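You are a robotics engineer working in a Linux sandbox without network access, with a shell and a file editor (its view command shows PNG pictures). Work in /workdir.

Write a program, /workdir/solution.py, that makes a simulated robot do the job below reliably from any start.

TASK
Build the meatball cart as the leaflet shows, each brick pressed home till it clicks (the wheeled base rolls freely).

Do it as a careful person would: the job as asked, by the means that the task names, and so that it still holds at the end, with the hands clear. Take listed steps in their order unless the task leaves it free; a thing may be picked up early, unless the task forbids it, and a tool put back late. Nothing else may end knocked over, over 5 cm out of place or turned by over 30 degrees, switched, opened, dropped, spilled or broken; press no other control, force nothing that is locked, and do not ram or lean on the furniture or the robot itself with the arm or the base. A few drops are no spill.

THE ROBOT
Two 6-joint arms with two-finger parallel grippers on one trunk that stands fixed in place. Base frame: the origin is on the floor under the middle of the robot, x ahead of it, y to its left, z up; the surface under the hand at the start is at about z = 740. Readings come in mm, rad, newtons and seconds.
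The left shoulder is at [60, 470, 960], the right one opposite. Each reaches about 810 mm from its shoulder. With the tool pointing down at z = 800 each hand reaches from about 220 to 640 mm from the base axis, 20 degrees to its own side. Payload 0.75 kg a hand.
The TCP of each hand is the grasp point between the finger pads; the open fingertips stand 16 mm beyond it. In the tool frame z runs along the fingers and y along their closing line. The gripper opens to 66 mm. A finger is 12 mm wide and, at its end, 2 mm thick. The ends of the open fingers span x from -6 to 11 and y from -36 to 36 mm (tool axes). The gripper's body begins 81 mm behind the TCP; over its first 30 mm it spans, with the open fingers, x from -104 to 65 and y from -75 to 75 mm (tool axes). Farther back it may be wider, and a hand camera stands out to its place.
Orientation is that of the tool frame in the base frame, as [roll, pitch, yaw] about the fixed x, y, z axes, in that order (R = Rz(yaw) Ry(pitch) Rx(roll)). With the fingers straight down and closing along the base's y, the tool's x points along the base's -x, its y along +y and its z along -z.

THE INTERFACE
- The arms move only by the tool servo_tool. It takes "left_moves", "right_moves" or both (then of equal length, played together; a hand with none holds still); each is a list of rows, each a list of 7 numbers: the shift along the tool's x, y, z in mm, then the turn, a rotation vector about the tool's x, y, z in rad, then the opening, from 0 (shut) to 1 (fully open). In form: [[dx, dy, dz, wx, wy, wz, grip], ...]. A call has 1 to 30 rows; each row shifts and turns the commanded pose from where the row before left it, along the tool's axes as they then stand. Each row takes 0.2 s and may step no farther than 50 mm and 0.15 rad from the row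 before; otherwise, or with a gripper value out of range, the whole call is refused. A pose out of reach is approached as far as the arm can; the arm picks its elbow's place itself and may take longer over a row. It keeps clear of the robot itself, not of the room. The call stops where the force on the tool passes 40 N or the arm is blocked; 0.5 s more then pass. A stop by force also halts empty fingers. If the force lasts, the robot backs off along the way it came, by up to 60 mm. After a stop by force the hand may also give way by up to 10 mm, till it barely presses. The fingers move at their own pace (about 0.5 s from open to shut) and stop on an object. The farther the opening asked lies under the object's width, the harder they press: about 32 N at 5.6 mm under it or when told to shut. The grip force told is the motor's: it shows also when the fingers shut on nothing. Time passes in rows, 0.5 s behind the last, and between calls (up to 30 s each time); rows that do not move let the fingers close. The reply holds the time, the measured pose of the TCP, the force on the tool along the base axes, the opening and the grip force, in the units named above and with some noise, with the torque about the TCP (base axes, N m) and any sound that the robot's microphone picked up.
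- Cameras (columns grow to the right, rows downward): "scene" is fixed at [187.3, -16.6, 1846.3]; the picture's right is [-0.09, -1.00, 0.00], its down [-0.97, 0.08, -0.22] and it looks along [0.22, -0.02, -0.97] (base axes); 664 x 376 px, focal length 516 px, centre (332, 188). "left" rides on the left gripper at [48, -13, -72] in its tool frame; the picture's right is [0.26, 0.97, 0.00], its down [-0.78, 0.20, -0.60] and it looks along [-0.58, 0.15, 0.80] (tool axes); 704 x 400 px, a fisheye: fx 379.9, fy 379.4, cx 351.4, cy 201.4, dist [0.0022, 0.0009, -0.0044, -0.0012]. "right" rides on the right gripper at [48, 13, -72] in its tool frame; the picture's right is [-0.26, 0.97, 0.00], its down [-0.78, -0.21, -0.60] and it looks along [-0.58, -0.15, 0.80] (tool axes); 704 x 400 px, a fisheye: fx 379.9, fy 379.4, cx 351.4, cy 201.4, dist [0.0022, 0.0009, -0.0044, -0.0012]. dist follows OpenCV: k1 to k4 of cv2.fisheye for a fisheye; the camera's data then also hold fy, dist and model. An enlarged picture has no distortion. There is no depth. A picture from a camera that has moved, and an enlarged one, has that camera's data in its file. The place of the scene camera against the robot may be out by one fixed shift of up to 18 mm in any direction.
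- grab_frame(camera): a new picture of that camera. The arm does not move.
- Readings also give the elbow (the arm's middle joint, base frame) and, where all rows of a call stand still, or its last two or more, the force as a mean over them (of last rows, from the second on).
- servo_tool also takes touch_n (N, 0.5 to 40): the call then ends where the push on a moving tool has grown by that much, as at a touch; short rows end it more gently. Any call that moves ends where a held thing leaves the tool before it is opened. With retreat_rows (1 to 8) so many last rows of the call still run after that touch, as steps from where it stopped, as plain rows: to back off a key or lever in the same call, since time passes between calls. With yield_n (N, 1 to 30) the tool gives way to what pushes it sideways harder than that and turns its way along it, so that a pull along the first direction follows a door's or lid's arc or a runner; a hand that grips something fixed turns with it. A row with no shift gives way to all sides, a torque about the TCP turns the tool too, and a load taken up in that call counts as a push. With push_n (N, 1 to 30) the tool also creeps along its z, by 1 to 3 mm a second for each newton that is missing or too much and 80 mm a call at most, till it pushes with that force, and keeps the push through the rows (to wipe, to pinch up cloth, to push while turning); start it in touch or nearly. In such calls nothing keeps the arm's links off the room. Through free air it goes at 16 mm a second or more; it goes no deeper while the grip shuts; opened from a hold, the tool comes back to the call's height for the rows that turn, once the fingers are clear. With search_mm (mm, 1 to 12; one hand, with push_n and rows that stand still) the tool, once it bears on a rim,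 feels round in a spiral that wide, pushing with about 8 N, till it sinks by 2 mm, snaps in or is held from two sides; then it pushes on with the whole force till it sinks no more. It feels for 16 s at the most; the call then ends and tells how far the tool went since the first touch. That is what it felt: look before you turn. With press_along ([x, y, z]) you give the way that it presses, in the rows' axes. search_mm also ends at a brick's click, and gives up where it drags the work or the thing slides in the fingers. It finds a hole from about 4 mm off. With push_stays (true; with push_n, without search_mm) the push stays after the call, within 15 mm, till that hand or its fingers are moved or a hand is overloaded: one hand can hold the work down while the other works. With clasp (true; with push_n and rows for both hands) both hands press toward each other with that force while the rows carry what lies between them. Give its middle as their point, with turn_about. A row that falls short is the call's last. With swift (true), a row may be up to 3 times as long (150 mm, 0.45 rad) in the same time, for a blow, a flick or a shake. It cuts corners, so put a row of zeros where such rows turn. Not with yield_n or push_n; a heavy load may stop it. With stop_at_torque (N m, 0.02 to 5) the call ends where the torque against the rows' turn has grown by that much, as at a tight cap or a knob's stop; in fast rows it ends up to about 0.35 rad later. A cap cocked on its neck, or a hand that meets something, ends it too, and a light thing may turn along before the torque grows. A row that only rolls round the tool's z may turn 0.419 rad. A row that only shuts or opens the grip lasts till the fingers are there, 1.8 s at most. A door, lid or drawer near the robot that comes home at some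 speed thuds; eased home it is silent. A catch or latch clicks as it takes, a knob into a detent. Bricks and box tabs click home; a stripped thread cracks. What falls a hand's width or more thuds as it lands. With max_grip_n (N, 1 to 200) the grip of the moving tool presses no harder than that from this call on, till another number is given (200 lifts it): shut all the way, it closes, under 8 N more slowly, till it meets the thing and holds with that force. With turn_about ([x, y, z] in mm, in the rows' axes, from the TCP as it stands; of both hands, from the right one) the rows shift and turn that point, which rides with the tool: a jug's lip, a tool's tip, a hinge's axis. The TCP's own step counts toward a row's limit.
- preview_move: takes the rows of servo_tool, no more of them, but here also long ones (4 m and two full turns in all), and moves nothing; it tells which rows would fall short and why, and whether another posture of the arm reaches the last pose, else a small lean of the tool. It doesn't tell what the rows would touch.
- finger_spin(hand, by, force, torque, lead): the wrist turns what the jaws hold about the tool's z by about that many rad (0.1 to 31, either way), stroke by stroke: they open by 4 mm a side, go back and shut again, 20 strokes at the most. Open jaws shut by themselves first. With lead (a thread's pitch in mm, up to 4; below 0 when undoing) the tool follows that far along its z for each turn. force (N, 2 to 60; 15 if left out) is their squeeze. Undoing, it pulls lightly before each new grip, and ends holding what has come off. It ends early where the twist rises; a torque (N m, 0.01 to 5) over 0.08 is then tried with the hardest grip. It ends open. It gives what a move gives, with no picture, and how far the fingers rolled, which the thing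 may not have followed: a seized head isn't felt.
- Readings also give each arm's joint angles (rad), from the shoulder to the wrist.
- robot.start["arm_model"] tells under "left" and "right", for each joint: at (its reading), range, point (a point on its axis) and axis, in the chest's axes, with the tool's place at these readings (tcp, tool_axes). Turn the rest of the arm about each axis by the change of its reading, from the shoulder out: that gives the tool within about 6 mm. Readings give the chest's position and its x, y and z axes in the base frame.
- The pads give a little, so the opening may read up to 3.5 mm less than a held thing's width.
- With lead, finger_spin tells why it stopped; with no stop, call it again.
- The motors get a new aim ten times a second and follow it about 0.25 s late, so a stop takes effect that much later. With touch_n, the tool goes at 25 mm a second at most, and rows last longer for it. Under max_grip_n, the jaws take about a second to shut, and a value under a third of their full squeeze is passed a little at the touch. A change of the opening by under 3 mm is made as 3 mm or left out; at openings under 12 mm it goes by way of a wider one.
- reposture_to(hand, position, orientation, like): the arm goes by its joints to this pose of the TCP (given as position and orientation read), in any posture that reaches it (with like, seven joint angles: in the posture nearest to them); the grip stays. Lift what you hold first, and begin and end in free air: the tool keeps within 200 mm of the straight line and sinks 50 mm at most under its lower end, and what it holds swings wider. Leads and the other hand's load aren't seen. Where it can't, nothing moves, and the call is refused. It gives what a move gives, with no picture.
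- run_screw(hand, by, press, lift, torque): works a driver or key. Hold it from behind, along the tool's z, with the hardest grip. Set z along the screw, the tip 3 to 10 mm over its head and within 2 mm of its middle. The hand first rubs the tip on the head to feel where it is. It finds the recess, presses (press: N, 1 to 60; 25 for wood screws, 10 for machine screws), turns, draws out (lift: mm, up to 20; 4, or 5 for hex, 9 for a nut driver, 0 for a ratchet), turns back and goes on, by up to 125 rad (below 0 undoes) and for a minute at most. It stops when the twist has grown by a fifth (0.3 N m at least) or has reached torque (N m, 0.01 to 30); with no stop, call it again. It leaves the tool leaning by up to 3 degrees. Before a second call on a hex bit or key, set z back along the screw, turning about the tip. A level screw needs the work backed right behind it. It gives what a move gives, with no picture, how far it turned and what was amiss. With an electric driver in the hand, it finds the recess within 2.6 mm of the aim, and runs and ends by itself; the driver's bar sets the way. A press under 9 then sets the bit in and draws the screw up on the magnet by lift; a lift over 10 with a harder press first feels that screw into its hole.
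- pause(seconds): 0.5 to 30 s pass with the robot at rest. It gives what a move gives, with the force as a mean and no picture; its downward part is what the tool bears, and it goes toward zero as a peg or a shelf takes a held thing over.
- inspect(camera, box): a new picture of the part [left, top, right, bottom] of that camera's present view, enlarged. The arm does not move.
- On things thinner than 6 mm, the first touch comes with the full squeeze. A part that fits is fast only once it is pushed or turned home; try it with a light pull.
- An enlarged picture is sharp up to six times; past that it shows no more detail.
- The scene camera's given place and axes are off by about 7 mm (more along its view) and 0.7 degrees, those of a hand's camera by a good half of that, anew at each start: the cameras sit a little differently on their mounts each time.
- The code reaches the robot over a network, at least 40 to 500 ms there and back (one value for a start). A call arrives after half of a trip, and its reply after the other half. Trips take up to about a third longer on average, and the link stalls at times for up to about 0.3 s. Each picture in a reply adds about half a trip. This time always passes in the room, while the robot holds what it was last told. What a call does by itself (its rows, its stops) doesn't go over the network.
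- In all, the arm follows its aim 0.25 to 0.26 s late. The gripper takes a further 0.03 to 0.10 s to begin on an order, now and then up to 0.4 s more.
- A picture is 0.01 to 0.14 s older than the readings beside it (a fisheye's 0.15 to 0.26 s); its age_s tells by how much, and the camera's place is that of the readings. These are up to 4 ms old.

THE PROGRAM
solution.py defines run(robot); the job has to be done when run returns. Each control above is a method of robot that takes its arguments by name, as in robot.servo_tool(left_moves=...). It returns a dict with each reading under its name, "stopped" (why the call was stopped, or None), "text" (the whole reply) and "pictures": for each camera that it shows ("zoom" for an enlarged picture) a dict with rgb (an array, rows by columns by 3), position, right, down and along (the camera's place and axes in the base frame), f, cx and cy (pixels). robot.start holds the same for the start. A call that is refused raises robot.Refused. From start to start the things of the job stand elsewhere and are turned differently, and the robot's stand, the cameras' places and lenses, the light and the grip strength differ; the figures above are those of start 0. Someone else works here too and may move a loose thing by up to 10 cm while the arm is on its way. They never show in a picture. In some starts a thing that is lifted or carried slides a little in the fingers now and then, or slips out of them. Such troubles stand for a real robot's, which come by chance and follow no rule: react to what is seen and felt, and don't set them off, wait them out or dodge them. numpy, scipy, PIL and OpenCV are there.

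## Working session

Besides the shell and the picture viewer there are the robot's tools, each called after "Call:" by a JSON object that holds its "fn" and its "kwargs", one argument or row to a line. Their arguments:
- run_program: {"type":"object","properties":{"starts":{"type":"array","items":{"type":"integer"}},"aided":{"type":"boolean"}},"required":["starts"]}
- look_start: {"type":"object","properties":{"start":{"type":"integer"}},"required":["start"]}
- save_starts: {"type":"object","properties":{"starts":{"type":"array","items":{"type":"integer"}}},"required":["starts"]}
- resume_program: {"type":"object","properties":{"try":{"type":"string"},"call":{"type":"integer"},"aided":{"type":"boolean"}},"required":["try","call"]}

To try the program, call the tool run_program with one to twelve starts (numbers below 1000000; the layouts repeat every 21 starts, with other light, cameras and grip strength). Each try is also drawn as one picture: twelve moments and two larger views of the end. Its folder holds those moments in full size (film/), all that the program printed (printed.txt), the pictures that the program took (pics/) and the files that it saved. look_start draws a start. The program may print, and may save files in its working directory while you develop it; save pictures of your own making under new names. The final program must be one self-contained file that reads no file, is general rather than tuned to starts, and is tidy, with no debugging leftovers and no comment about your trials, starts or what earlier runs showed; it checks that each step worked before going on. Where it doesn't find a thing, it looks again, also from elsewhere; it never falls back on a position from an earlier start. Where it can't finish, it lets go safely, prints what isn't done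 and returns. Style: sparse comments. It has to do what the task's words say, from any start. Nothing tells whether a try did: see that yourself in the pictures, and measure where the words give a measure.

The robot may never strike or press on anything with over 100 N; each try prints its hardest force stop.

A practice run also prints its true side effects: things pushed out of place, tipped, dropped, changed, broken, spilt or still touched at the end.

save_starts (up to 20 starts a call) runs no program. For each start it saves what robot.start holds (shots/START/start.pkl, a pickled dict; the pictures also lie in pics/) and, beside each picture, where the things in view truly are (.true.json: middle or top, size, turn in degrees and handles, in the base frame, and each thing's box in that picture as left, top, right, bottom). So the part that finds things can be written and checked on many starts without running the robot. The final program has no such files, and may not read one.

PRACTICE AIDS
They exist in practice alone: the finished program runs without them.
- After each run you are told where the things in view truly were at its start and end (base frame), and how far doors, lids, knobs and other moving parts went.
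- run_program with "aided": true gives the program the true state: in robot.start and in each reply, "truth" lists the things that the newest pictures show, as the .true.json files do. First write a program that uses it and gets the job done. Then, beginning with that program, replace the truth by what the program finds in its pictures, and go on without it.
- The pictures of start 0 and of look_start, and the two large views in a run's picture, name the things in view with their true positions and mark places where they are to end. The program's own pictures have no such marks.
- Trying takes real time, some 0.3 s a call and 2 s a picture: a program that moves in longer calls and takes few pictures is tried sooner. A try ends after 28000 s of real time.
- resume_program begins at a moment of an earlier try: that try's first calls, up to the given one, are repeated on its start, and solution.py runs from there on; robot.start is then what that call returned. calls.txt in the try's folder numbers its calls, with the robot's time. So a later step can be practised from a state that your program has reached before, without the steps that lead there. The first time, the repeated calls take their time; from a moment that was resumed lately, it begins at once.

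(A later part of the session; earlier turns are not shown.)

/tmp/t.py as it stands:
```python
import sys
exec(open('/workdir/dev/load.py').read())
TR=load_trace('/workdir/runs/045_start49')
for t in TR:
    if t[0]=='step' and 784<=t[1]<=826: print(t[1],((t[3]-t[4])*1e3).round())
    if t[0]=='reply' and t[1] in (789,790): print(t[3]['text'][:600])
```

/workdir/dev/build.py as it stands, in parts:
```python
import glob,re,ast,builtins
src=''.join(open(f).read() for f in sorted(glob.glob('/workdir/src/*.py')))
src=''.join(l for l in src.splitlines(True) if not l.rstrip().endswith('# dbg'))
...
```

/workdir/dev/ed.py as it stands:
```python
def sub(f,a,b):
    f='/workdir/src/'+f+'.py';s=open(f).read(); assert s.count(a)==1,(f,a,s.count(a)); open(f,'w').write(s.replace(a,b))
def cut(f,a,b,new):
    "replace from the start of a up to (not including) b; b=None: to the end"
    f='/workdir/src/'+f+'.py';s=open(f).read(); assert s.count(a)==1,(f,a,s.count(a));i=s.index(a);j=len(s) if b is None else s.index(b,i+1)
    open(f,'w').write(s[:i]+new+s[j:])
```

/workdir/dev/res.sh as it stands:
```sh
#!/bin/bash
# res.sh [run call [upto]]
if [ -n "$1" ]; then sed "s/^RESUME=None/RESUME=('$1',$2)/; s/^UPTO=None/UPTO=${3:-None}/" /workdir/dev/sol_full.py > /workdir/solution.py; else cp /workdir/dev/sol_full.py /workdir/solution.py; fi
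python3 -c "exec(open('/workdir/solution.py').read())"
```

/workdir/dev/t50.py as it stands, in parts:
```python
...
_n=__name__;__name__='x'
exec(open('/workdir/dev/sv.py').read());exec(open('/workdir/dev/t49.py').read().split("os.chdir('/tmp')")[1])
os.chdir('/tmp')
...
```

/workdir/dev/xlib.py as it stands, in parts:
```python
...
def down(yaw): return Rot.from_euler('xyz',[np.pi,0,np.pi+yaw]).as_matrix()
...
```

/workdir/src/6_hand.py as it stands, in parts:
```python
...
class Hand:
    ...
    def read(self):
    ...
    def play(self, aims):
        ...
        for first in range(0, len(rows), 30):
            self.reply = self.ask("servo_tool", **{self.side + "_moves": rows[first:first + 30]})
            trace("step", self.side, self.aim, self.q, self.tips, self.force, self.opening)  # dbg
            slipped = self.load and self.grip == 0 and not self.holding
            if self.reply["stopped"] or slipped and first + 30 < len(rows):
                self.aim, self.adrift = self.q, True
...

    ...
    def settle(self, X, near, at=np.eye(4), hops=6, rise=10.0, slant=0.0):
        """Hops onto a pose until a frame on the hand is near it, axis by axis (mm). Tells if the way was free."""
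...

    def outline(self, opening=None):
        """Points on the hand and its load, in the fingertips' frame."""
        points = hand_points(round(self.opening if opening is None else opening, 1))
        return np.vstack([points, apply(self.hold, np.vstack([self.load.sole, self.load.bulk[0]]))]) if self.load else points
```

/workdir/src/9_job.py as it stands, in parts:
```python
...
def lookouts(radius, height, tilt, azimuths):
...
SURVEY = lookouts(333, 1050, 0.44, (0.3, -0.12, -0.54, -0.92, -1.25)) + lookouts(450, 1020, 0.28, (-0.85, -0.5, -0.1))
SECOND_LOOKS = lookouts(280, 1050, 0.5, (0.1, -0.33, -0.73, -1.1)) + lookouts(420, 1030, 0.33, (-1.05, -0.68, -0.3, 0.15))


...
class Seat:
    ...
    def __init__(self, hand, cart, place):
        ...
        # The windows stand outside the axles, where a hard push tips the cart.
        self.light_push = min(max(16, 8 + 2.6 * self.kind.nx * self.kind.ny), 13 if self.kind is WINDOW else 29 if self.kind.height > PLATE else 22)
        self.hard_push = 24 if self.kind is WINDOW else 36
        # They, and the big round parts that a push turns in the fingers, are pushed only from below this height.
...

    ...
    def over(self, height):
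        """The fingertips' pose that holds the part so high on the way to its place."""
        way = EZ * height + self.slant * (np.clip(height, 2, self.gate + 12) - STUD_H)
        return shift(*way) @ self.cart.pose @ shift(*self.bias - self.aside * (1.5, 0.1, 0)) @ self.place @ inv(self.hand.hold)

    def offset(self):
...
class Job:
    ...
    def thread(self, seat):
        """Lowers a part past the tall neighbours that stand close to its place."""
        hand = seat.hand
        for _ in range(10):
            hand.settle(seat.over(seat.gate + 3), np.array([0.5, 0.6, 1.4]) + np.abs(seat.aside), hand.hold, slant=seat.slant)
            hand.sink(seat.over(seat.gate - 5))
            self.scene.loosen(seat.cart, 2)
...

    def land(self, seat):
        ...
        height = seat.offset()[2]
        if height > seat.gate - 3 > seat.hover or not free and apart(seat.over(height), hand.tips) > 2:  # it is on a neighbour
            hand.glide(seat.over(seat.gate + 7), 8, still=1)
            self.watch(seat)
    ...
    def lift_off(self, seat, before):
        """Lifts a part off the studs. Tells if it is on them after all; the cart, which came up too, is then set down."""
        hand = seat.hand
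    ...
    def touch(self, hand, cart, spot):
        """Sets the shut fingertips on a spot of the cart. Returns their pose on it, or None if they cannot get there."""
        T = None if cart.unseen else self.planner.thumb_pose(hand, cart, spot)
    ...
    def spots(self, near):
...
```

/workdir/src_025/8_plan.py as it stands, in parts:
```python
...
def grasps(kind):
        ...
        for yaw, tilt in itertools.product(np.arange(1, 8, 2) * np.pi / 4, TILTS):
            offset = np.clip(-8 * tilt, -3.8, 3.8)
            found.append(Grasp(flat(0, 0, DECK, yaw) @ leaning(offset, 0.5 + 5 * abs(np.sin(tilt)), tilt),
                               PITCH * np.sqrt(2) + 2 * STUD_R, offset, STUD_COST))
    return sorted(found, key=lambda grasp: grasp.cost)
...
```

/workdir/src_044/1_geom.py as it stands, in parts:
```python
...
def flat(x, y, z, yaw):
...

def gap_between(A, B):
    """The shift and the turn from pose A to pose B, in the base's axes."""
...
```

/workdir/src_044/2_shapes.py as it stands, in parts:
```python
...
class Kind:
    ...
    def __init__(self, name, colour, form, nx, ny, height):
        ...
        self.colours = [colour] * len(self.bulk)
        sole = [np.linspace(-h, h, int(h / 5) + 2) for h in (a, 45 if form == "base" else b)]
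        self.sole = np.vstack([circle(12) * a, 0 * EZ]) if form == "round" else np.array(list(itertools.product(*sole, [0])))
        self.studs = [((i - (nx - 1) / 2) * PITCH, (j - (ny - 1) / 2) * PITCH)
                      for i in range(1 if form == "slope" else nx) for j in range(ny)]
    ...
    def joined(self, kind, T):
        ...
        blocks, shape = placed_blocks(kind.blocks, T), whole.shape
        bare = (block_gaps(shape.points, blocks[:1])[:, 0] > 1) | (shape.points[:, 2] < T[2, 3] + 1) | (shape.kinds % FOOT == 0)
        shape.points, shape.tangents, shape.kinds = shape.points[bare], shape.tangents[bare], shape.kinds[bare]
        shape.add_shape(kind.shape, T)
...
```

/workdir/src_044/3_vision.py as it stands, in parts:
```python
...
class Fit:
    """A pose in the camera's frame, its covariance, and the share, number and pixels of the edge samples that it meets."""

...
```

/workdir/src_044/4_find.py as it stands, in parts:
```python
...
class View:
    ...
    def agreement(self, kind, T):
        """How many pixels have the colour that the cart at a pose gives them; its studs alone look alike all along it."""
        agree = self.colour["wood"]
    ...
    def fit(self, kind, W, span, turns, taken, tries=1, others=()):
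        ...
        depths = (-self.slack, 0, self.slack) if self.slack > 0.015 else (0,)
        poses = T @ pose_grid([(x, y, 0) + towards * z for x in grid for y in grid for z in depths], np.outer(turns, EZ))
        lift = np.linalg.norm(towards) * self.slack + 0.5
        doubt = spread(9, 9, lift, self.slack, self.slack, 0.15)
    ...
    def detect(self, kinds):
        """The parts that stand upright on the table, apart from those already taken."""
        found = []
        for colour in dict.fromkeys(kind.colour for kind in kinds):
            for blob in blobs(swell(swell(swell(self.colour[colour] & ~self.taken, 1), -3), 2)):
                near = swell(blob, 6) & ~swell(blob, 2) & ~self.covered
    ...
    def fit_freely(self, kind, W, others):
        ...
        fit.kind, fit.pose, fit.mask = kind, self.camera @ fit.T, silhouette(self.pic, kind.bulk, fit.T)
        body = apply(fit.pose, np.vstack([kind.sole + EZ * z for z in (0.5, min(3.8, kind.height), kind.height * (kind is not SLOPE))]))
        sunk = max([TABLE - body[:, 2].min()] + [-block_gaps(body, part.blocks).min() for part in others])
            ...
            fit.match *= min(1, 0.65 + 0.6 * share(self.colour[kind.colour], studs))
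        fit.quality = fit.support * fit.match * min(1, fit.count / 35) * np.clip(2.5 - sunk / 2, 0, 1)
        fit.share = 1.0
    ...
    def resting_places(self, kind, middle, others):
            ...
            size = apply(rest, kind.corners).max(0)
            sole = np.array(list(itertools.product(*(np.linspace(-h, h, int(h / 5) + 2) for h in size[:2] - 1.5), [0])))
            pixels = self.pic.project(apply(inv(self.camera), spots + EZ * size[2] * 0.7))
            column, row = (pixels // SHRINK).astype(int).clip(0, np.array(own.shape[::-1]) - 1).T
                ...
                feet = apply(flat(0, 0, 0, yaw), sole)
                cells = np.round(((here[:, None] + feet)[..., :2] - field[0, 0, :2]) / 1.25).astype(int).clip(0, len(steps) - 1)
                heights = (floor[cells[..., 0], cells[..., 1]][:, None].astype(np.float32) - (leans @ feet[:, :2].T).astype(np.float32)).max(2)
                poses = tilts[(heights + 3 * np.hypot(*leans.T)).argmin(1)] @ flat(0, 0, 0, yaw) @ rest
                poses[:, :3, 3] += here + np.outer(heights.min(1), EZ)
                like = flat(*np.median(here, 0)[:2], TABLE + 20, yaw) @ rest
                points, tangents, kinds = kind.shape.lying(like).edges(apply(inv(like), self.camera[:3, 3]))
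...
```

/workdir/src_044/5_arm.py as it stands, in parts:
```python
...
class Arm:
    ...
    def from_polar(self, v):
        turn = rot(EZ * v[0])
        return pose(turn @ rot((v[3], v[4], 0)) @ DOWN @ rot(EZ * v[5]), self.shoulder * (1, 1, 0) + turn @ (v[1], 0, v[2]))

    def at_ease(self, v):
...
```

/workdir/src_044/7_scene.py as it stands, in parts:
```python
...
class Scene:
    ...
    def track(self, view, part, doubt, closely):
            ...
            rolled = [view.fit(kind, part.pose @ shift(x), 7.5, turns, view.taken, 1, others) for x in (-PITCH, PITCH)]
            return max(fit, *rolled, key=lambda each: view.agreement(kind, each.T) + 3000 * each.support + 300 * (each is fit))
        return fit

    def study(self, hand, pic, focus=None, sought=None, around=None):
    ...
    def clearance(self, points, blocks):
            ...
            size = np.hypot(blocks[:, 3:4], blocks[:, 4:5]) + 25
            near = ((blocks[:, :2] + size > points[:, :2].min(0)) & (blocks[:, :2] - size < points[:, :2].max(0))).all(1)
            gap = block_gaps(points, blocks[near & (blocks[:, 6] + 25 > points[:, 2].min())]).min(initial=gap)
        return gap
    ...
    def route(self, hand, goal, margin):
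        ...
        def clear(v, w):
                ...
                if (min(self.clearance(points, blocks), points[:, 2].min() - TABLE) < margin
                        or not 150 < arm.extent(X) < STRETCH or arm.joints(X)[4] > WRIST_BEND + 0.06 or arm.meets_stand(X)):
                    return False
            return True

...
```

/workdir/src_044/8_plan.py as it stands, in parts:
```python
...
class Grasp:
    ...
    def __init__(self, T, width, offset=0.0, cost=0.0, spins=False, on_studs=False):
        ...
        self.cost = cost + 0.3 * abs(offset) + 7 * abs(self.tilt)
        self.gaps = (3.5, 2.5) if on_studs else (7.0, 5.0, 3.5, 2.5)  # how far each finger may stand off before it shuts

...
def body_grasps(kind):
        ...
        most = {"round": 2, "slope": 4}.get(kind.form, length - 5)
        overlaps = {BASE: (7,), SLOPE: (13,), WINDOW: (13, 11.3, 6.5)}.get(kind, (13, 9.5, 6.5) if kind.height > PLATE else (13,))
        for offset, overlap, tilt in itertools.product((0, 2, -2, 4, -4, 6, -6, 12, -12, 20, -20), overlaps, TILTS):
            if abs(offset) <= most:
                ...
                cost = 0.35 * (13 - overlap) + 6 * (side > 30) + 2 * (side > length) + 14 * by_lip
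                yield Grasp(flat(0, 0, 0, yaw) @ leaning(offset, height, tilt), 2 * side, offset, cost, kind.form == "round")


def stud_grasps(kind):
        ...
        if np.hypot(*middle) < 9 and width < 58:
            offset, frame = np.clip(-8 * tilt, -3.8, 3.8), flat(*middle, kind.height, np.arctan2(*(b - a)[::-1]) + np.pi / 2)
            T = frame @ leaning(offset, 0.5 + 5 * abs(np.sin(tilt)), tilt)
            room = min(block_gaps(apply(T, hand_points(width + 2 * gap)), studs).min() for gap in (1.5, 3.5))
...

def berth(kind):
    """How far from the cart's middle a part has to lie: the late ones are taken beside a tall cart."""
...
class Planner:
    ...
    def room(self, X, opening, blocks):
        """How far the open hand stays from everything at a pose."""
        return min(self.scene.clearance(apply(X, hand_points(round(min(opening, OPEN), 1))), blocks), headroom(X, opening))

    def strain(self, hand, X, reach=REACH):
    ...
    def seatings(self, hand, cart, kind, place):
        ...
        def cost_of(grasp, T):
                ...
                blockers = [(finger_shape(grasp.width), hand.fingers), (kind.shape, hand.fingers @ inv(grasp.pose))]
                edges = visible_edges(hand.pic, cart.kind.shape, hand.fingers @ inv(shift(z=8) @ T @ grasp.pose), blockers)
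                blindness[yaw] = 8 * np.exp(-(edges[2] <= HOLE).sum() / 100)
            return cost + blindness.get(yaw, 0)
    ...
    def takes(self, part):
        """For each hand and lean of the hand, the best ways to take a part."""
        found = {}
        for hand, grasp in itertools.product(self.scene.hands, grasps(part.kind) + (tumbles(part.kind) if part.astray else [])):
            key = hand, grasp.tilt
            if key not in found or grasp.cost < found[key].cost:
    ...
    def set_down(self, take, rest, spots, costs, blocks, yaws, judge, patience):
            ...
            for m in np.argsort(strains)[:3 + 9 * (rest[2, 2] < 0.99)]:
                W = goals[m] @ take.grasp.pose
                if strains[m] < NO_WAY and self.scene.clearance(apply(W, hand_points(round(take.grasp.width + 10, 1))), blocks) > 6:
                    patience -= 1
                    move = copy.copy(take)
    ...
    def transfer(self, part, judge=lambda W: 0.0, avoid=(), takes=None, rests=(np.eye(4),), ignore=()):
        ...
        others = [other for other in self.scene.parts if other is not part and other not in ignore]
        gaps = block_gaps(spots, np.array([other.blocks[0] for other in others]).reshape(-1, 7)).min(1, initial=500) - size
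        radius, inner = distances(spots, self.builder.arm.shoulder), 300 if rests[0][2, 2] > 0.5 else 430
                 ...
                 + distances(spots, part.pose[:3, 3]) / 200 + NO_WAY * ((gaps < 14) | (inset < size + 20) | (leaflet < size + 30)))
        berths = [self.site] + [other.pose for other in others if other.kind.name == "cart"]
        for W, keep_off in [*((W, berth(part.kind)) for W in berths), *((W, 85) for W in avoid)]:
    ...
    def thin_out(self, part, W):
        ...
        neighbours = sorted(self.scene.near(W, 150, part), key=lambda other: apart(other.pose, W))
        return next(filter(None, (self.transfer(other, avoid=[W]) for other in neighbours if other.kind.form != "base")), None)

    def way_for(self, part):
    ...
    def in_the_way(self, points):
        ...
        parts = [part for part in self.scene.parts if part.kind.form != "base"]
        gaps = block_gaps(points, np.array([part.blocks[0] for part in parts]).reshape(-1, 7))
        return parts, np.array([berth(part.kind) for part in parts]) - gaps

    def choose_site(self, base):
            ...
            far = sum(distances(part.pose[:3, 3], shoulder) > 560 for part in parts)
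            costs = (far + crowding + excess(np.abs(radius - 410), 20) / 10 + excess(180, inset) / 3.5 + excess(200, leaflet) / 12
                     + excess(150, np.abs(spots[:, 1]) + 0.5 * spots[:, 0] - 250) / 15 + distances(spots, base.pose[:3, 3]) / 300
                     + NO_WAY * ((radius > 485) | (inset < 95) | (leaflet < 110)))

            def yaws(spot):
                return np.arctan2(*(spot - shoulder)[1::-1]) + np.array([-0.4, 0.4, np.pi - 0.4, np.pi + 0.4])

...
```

```bash
cd /workdir && (cat dev/sv.py | head -20; timeout 280 python3 dev/t50.py 045_start44 045_start53 > /tmp/before.txt 2>&1; cat /tmp/before.txt) && cp -r src /tmp/src_pre && cat > /tmp/e.py <<'EOF'
exec(open('/workdir/dev/ed.py').read())
sub('2_shapes','''        sole = [np.linspace(-h, h, int(h / 5) + 2) for h in (a, 45 if form == "base" else b)]
        self.sole = np.vstack([circle(12) * a, 0 * EZ]) if form == "round" else np.array(list(itertools.product(*sole, [0])))
''','''        self.sole = np.vstack([circle(12) * a, 0 * EZ]) if form == "round" else mesh(a, 45 if form == "base" else b)
''')
sub('1_geom','''def gap_between(A, B):''','''def mesh(*halves):
    """Points all over a level rectangle of these half sizes."""
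    return np.array(list(itertools.product(*(np.linspace(-h, h, int(h / 5) + 2) for h in halves), [0])))


def gap_between(A, B):''')
sub('2_shapes','''        bare = (block_gaps(shape.points, blocks[:1])[:, 0] > 1) | (shape.points[:, 2] < T[2, 3] + 1) | (shape.kinds % FOOT == 0)
''','''        beneath = (block_gaps(shape.points, blocks[:1])[:, 0] <= 1) & (shape.points[:, 2] >= T[2, 3] + 1)
        bare = ~beneath | (shape.kinds % FOOT == 0)
''')
sub('3_vision','''"""A pose in the camera's frame, its covariance, and the share, number and pixels of the edge samples that it meets."""''',
 '''"""A pose in the camera's frame, its covariance, and the share, number and pixels of the edge samples met."""''')
sub('4_find','''"""How many pixels have the colour that the cart at a pose gives them; its studs alone look alike all along it."""''',
 '''"""How many pixels have the colour that the cart at a pose gives them; its studs look alike all along it."""''')
sub('4_find','''        poses = T @ pose_grid([(x, y, 0) + towards * z for x in grid for y in grid for z in depths], np.outer(turns, EZ))
''','''        shifts = [(x, y, 0) + towards * z for x in grid for y in grid for z in depths]
        poses = T @ pose_grid(shifts, np.outer(turns, EZ))
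''')
cut('4_find','''        body = apply(fit.pose, np.vstack([kind.sole''','''        fit.quality = fit.support * fit.match * min(1, fit.count / 35)''','''        levels = 0.5, min(3.8, kind.height), kind.height * (kind is not SLOPE)
        body = apply(fit.pose, np.vstack([kind.sole + EZ * z for z in levels]))
        sunk = max([TABLE - body[:, 2].min()] + [-block_gaps(body, part.blocks).min() for part in others])
        inside, ring = swell(fit.mask, -1) & ~self.covered, swell(fit.mask, 5) & ~swell(fit.mask, 2) & ~self.covered
        own = self.colour[kind.colour]
        fit.match = min(1, 0.2 + share(own, inside)) * min(1, 1.3 - share(own, ring & ~self.taken))
        studs = silhouette(self.pic, kind.shape.solids(), fit.T) & ~swell(fit.mask, 1) & ~self.covered
        if studs.sum() > 15:  # they tell the top of a part on its side from its bottom
            fit.match *= min(1, 0.65 + 0.6 * share(own, studs))
''')
sub('4_find','''            sole = np.array(list(itertools.product(*(np.linspace(-h, h, int(h / 5) + 2) for h in size[:2] - 1.5), [0])))
''','''            sole = mesh(*size[:2] - 1.5)
''')
cut('4_find','''                cells = np.round(((here[:, None] + feet)''','''                poses = tilts[''','''                cells = np.round(((here[:, None] + feet)[..., :2] - field[0, 0, :2]) / 1.25).astype(int)
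                cells = cells.clip(0, len(steps) - 1)
                under = floor[cells[..., 0], cells[..., 1]][:, None].astype(np.float32)
                heights = (under - (leans @ feet[:, :2].T).astype(np.float32)).max(2)
''')
sub('5_arm','''        return pose(turn @ rot((v[3], v[4], 0)) @ DOWN @ rot(EZ * v[5]), self.shoulder * (1, 1, 0) + turn @ (v[1], 0, v[2]))
''','''        R = turn @ rot((v[3], v[4], 0)) @ DOWN @ rot(EZ * v[5])
        return pose(R, self.shoulder * (1, 1, 0) + turn @ (v[1], 0, v[2]))
''')
sub('6_hand','''        self.reply = self.ask(
            "reposture_to", hand=self.side, position=T[:3, 3].tolist(), like=list(self.reply[self.side + "_joint angles"]),
            orientation=Rotation.from_matrix(T[:3, :3]).as_euler("xyz").tolist())
''','''        self.reply = self.ask("reposture_to", hand=self.side, position=T[:3, 3].tolist(),
                              orientation=Rotation.from_matrix(T[:3, :3]).as_euler("xyz").tolist(),
                              like=list(self.reply[self.side + "_joint angles"]))
''')
sub('6_hand','''        points = hand_points(round(self.opening if opening is None else opening, 1))
        return np.vstack([points, apply(self.hold, np.vstack([self.load.sole, self.load.bulk[0]]))]) if self.load else points
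''','''        held = [apply(self.hold, points) for points in (self.load.sole, self.load.bulk[0])] if self.load else []
        return np.vstack([hand_points(round(self.opening, 1)), *held])
''')
sub('6_hand','def outline(self, opening=None):','def outline(self):')
sub('7_scene','''            return max(fit, *rolled, key=lambda each: view.agreement(kind, each.T) + 3000 * each.support + 300 * (each is fit))
''','''            return max(fit, *rolled,
                       key=lambda each: view.agreement(kind, each.T) + 3000 * each.support + 300 * (each is fit))
''')
sub('7_scene','''            near = ((blocks[:, :2] + size > points[:, :2].min(0)) & (blocks[:, :2] - size < points[:, :2].max(0))).all(1)
''','''            low, high = points[:, :2].min(0), points[:, :2].max(0)
            near = ((blocks[:, :2] + size > low) & (blocks[:, :2] - size < high)).all(1)
''')
sub('7_scene','''                        or not 150 < arm.extent(X) < STRETCH or arm.joints(X)[4] > WRIST_BEND + 0.06 or arm.meets_stand(X)):
''','''                        or not 150 < arm.extent(X) < STRETCH or arm.joints(X)[4] > WRIST_BEND + 0.06
                        or arm.meets_stand(X)):
''')
sub('8_plan','''  # how far each finger may stand off before it shuts''','''  # how far each open finger may stand off''')
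sub('8_plan','''        overlaps = {BASE: (7,), SLOPE: (13,), WINDOW: (13, 11.3, 6.5)}.get(kind, (13, 9.5, 6.5) if kind.height > PLATE else (13,))
''','''        usual = (13, 9.5, 6.5) if kind.height > PLATE else (13,)
        overlaps = {BASE: (7,), SLOPE: (13,), WINDOW: (13, 11.3, 6.5)}.get(kind, usual)
''')
sub('8_plan','''                yield Grasp(flat(0, 0, 0, yaw) @ leaning(offset, height, tilt), 2 * side, offset, cost, kind.form == "round")
''','''                T = flat(0, 0, 0, yaw) @ leaning(offset, height, tilt)
                yield Grasp(T, 2 * side, offset, cost, kind.form == "round")
''')
sub('8_plan','''            offset, frame = np.clip(-8 * tilt, -3.8, 3.8), flat(*middle, kind.height, np.arctan2(*(b - a)[::-1]) + np.pi / 2)
''','''            offset = np.clip(-8 * tilt, -3.8, 3.8)
            frame = flat(*middle, kind.height, np.arctan2(*(b - a)[::-1]) + np.pi / 2)
''')
sub('8_plan','''    found = []
    for (yaw, length, side), angle, depth in itertools.product(faces(kind), np.arange(-31, 32) * np.pi / 32, (3, 0, -3, -6)):
''','''    found, angles = [], np.arange(-31, 32) * np.pi / 32
    for (yaw, length, side), angle, depth in itertools.product(faces(kind), angles, (3, 0, -3, -6)):
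''')
sub('8_plan','''        return min(self.scene.clearance(apply(X, hand_points(round(min(opening, OPEN), 1))), blocks), headroom(X, opening))
''','''        points = apply(X, hand_points(round(min(opening, OPEN), 1)))
        return min(self.scene.clearance(points, blocks), headroom(X, opening))
''')
sub('8_plan','''                edges = visible_edges(hand.pic, cart.kind.shape, hand.fingers @ inv(shift(z=8) @ T @ grasp.pose), blockers)
''','''                below = hand.fingers @ inv(shift(z=8) @ T @ grasp.pose)
                edges = visible_edges(hand.pic, cart.kind.shape, below, blockers)
''')
sub('8_plan','''        found = {}
        for hand, grasp in itertools.product(self.scene.hands, grasps(part.kind) + (tumbles(part.kind) if part.astray else [])):
''','''        found, choice = {}, grasps(part.kind) + (tumbles(part.kind) if part.astray else [])
        for hand, grasp in itertools.product(self.scene.hands, choice):
''')
sub('8_plan','''                W = goals[m] @ take.grasp.pose
                if strains[m] < NO_WAY and self.scene.clearance(apply(W, hand_points(round(take.grasp.width + 10, 1))), blocks) > 6:
''','''                points = apply(goals[m] @ take.grasp.pose, hand_points(round(take.grasp.width + 10, 1)))
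                if strains[m] < NO_WAY and self.scene.clearance(points, blocks) > 6:
''')
cut('8_plan','''        gaps = block_gaps(spots, np.array([other.blocks[0] for other in others])''','''        berths = [self.site]''','''        gaps = block_gaps(spots, bodies(others)).min(1, initial=500) - size
        radius, inner = distances(spots, self.builder.arm.shoulder), 300 if rests[0][2, 2] > 0.5 else 430
        costs = (excess(radius, 520) / 12 + excess(inner, radius) / 10 + excess(45, gaps) / 5
                 + excess(80, inset - size) / 12 + distances(spots, part.pose[:3, 3]) / 200
                 + NO_WAY * ((gaps < 14) | (inset < size + 20) | (leaflet < size + 30)))
''')
sub('8_plan','''        gaps = block_gaps(points, np.array([part.blocks[0] for part in parts]).reshape(-1, 7))
        return parts, np.array([berth(part.kind) for part in parts]) - gaps
''','''        return parts, np.array([berth(part.kind) for part in parts]) - block_gaps(points, bodies(parts))
''')
sub('8_plan','''def berth(kind):''','''def bodies(parts):
    return np.array([part.blocks[0] for part in parts]).reshape(-1, 7)


def berth(kind):''')
sub('8_plan','''        return next(filter(None, (self.transfer(other, avoid=[W]) for other in neighbours if other.kind.form != "base")), None)
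''','''        moves = (self.transfer(other, avoid=[W]) for other in neighbours if other.kind.form != "base")
        return next(filter(None, moves), None)
''')
cut('8_plan','''            costs = (far + crowding''','''
            def yaws(spot):''','''            costs = (far + crowding + excess(np.abs(radius - 410), 20) / 10 + excess(180, inset) / 3.5
                     + excess(200, leaflet) / 12 + excess(150, np.abs(spots[:, 1]) + 0.5 * spots[:, 0] - 250) / 15
                     + distances(spots, base.pose[:3, 3]) / 300
                     + NO_WAY * ((radius > 485) | (inset < 95) | (leaflet < 110)))
''')
sub('9_job','''SECOND_LOOKS = lookouts(280, 1050, 0.5, (0.1, -0.33, -0.73, -1.1)) + lookouts(420, 1030, 0.33, (-1.05, -0.68, -0.3, 0.15))
''','''SECOND_LOOKS = (lookouts(280, 1050, 0.5, (0.1, -0.33, -0.73, -1.1))
                + lookouts(420, 1030, 0.33, (-1.05, -0.68, -0.3, 0.15)))
''')
sub('9_job','''        self.light_push = min(max(16, 8 + 2.6 * self.kind.nx * self.kind.ny), 13 if self.kind is WINDOW else 29 if self.kind.height > PLATE else 22)
''','''        most = 13 if self.kind is WINDOW else 29 if self.kind.height > PLATE else 22
        self.light_push = min(max(16, 8 + 2.6 * self.kind.nx * self.kind.ny), most)
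''')
sub('9_job','''        return shift(*way) @ self.cart.pose @ shift(*self.bias - self.aside * (1.5, 0.1, 0)) @ self.place @ inv(self.hand.hold)
''','''        aimed = shift(*self.bias - self.aside * (1.5, 0.1, 0)) @ self.place
        return shift(*way) @ self.cart.pose @ aimed @ inv(self.hand.hold)
''')
sub('9_job','''        hand = seat.hand
        for _ in range(10):
            hand.settle(seat.over(seat.gate + 3), np.array([0.5, 0.6, 1.4]) + np.abs(seat.aside), hand.hold, slant=seat.slant)
''','''        hand, near = seat.hand, np.array([0.5, 0.6, 1.4]) + np.abs(seat.aside)
        for _ in range(10):
            hand.settle(seat.over(seat.gate + 3), near, hand.hold, slant=seat.slant)
''')
sub('9_job','''        if height > seat.gate - 3 > seat.hover or not free and apart(seat.over(height), hand.tips) > 2:  # it is on a neighbour
''','''        on_neighbour = height > seat.gate - 3 > seat.hover or not free and apart(seat.over(height), hand.tips) > 2
        if on_neighbour:
''')
sub('9_job','''"""Lifts a part off the studs. Tells if it is on them after all; the cart, which came up too, is then set down."""''',
 '''"""Lifts a part off the studs. Tells if it is on them after all, and then sets the cart down again."""''')
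sub('9_job','''"""Sets the shut fingertips on a spot of the cart. Returns their pose on it, or None if they cannot get there."""''',
 '''"""Sets the shut fingertips on a spot of the cart. Returns their pose there, or None if it is out of reach."""''')
EOF
python3 /tmp/e.py && grep -n "outline(" src/*.py dev/*.py | grep -v finger_outline | grep -v sol_0 | cut -c1-140; python3 dev/build.py && timeout 280 python3 dev/t50.py 045_start44 045_start53
```

```text
# offline survey from a run's raw pictures
exec(open('/workdir/dev/load.py').read())
def offline(run,learn=True):
    run=sorted(glob.glob(f'/workdir/runs/{run}*'))[0];s=int(run.split('start')[-1])
    class R: start=pickle.load(open(f'/workdir/shots/{s}/start.pkl','rb'))
    J=Job(R);calls=[int(l.split()[0]) for l in open(run+'/calls.txt') if 'inspect' in l][:16];shots=[]
    for n,h in enumerate(J.hands):
        m=inv(h.read)@Picture(R.start['pictures'][h.side]).T;h.mounts=[twist(m)];pics=[]
        for c in calls[8*n:8*n+8]:
            p=load_pic(run,c);p.q=h.arm.angles(p.T@inv(m));p.opening=65.9;pics.append(p)
        h.find_fingers(pics);h.pic=pics[-1];shots+=[(h,p) for p in pics]
    if learn: J.scene.learn(shots)
    return J,shots,s
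Traceback (most recent call last):
  File "/workdir/dev/t50.py", line 7, in <module>
    J,shots,s=offline(run);S=J.scene;rng=np.random.default_rng(s)
              ~~~~~~~^^^^^
  File "<string>", line 5, in offline
  File "<string>", line 5, in R
FileNotFoundError: [Errno 2] No such file or directory: '/workdir/shots/44/start.pkl'
src/6_hand.py:262:    def outline(self):
src/7_scene.py:330:        arm, outline, blocks = hand.arm, hand.outline(), self.blocks()
src/9_job.py:186:            if hand.arm.reaches(X) and self.scene.clearance(apply(X, hand.outline()), self.scene.blocks()) > 20:
undefined: set()
unused: [] []
2421 lines, longest 120Traceback (most recent call last):
  File "/workdir/dev/t50.py", line 7, in <module>
    J,shots,s=offline(run);S=J.scene;rng=np.random.default_rng(s)
              ~~~~~~~^^^^^
  File "<string>", line 5, in offline
  File "<string>", line 5, in R
FileNotFoundError: [Errno 2] No such file or directory: '/workdir/shots/44/start.pkl'
```

```bash
cd /workdir && sed 's#/workdir/src/#/tmp/src_pre/#' dev/load.py > /tmp/load_pre.py && grep -c src_pre /tmp/load_pre.py && for t in t49 t50 sv; do sed 's#/workdir/dev/load.py#/tmp/load_pre.py#; s#/workdir/dev/sv.py#/tmp/sv_pre.py#' dev/$t.py > /tmp/${t}_pre.py; done; ls shots | tr '\n' ' '; (timeout 250 python3 /tmp/t49_pre.py 045_start44 53 | cut -c1-900 > /tmp/a.txt &  timeout 250 python3 dev/t49.py 045_start44 53 | cut -c1-900 > /tmp/b.txt; wait); cmp /tmp/a.txt /tmp/b.txt; cat /tmp/b.txt; (timeout 250 python3 /tmp/t50_pre.py 037_start17 > /tmp/a.txt &  timeout 250 python3 dev/t50.py 037_start17 > /tmp/b.txt; wait); cat /tmp/a.txt /tmp/b.txt
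```

```text
0
0 1 10 11 12 13 14 15 16 17 18 19 2 3 4 5 6 7 8 9 #1 blue 2x(l)[549 225]>[400 -70] #2 white 1(l)[445 192]>[380 -50] #3 #4 #5 yellow (l)[396 124]>[390 -50] #6 #7 #8 #9 orange (r)[565  -1]>[ 420 -100] #10 red 1x1(l)[556 143]>[360 -50] #11 #12 #13 #14 #15 white 2(l)[284 250]>[280   0] #16 #17 red slo(l)[477 309]>[300 -10] #18 #19 28
037_start17 moves 16 troubles 0 site [420. 310.] 64
python3.13: can't open file '/tmp/t49_pre.py': [Errno 2] No such file or directory
cmp: EOF on ‘/tmp/a.txt’ which is empty
python3.13: can't open file '/tmp/t50_pre.py': [Errno 2] No such file or directory
```

```bash
cd /workdir && grep -n "src" dev/load.py; sed "s#/workdir/src#/tmp/src_pre#" dev/load.py > /tmp/load_pre.py; grep -c src_pre /tmp/load_pre.py; for t in t49 t50 sv; do sed 's#/workdir/dev/load.py#/tmp/load_pre.py#; s#/workdir/dev/sv.py#/tmp/sv_pre.py#' dev/$t.py > /tmp/${t}_pre.py; done; (timeout 250 python3 /tmp/t49_pre.py 045_start44 53 | cut -c1-900 > /tmp/a.txt &  timeout 250 python3 /tmp/t50_pre.py 037_start17 > /tmp/b.txt; wait); cat /tmp/a.txt /tmp/b.txt
```

```text
13:for _f in sorted(glob.glob(globals().get('SRC','/workdir/src')+'/*.py')):
1
#1 blue 2x(l)[549 225]>[400 -70] #2 white 1(l)[445 192]>[380 -50] #3 #4 #5 yellow (l)[396 124]>[390 -50] #6 #7 #8 #9 orange (r)[565  -1]>[ 420 -100] #10 red 1x1(l)[556 143]>[360 -50] #11 #12 #13 #14 #15 white 2(l)[284 250]>[280   0] #16 #17 red slo(l)[477 309]>[300 -10] #18 #19 28
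037_start17 moves 16 troubles 0 site [420. 310.] 65
```

```bash
cd /workdir && bash dev/res.sh
```

```text
(no output)
```

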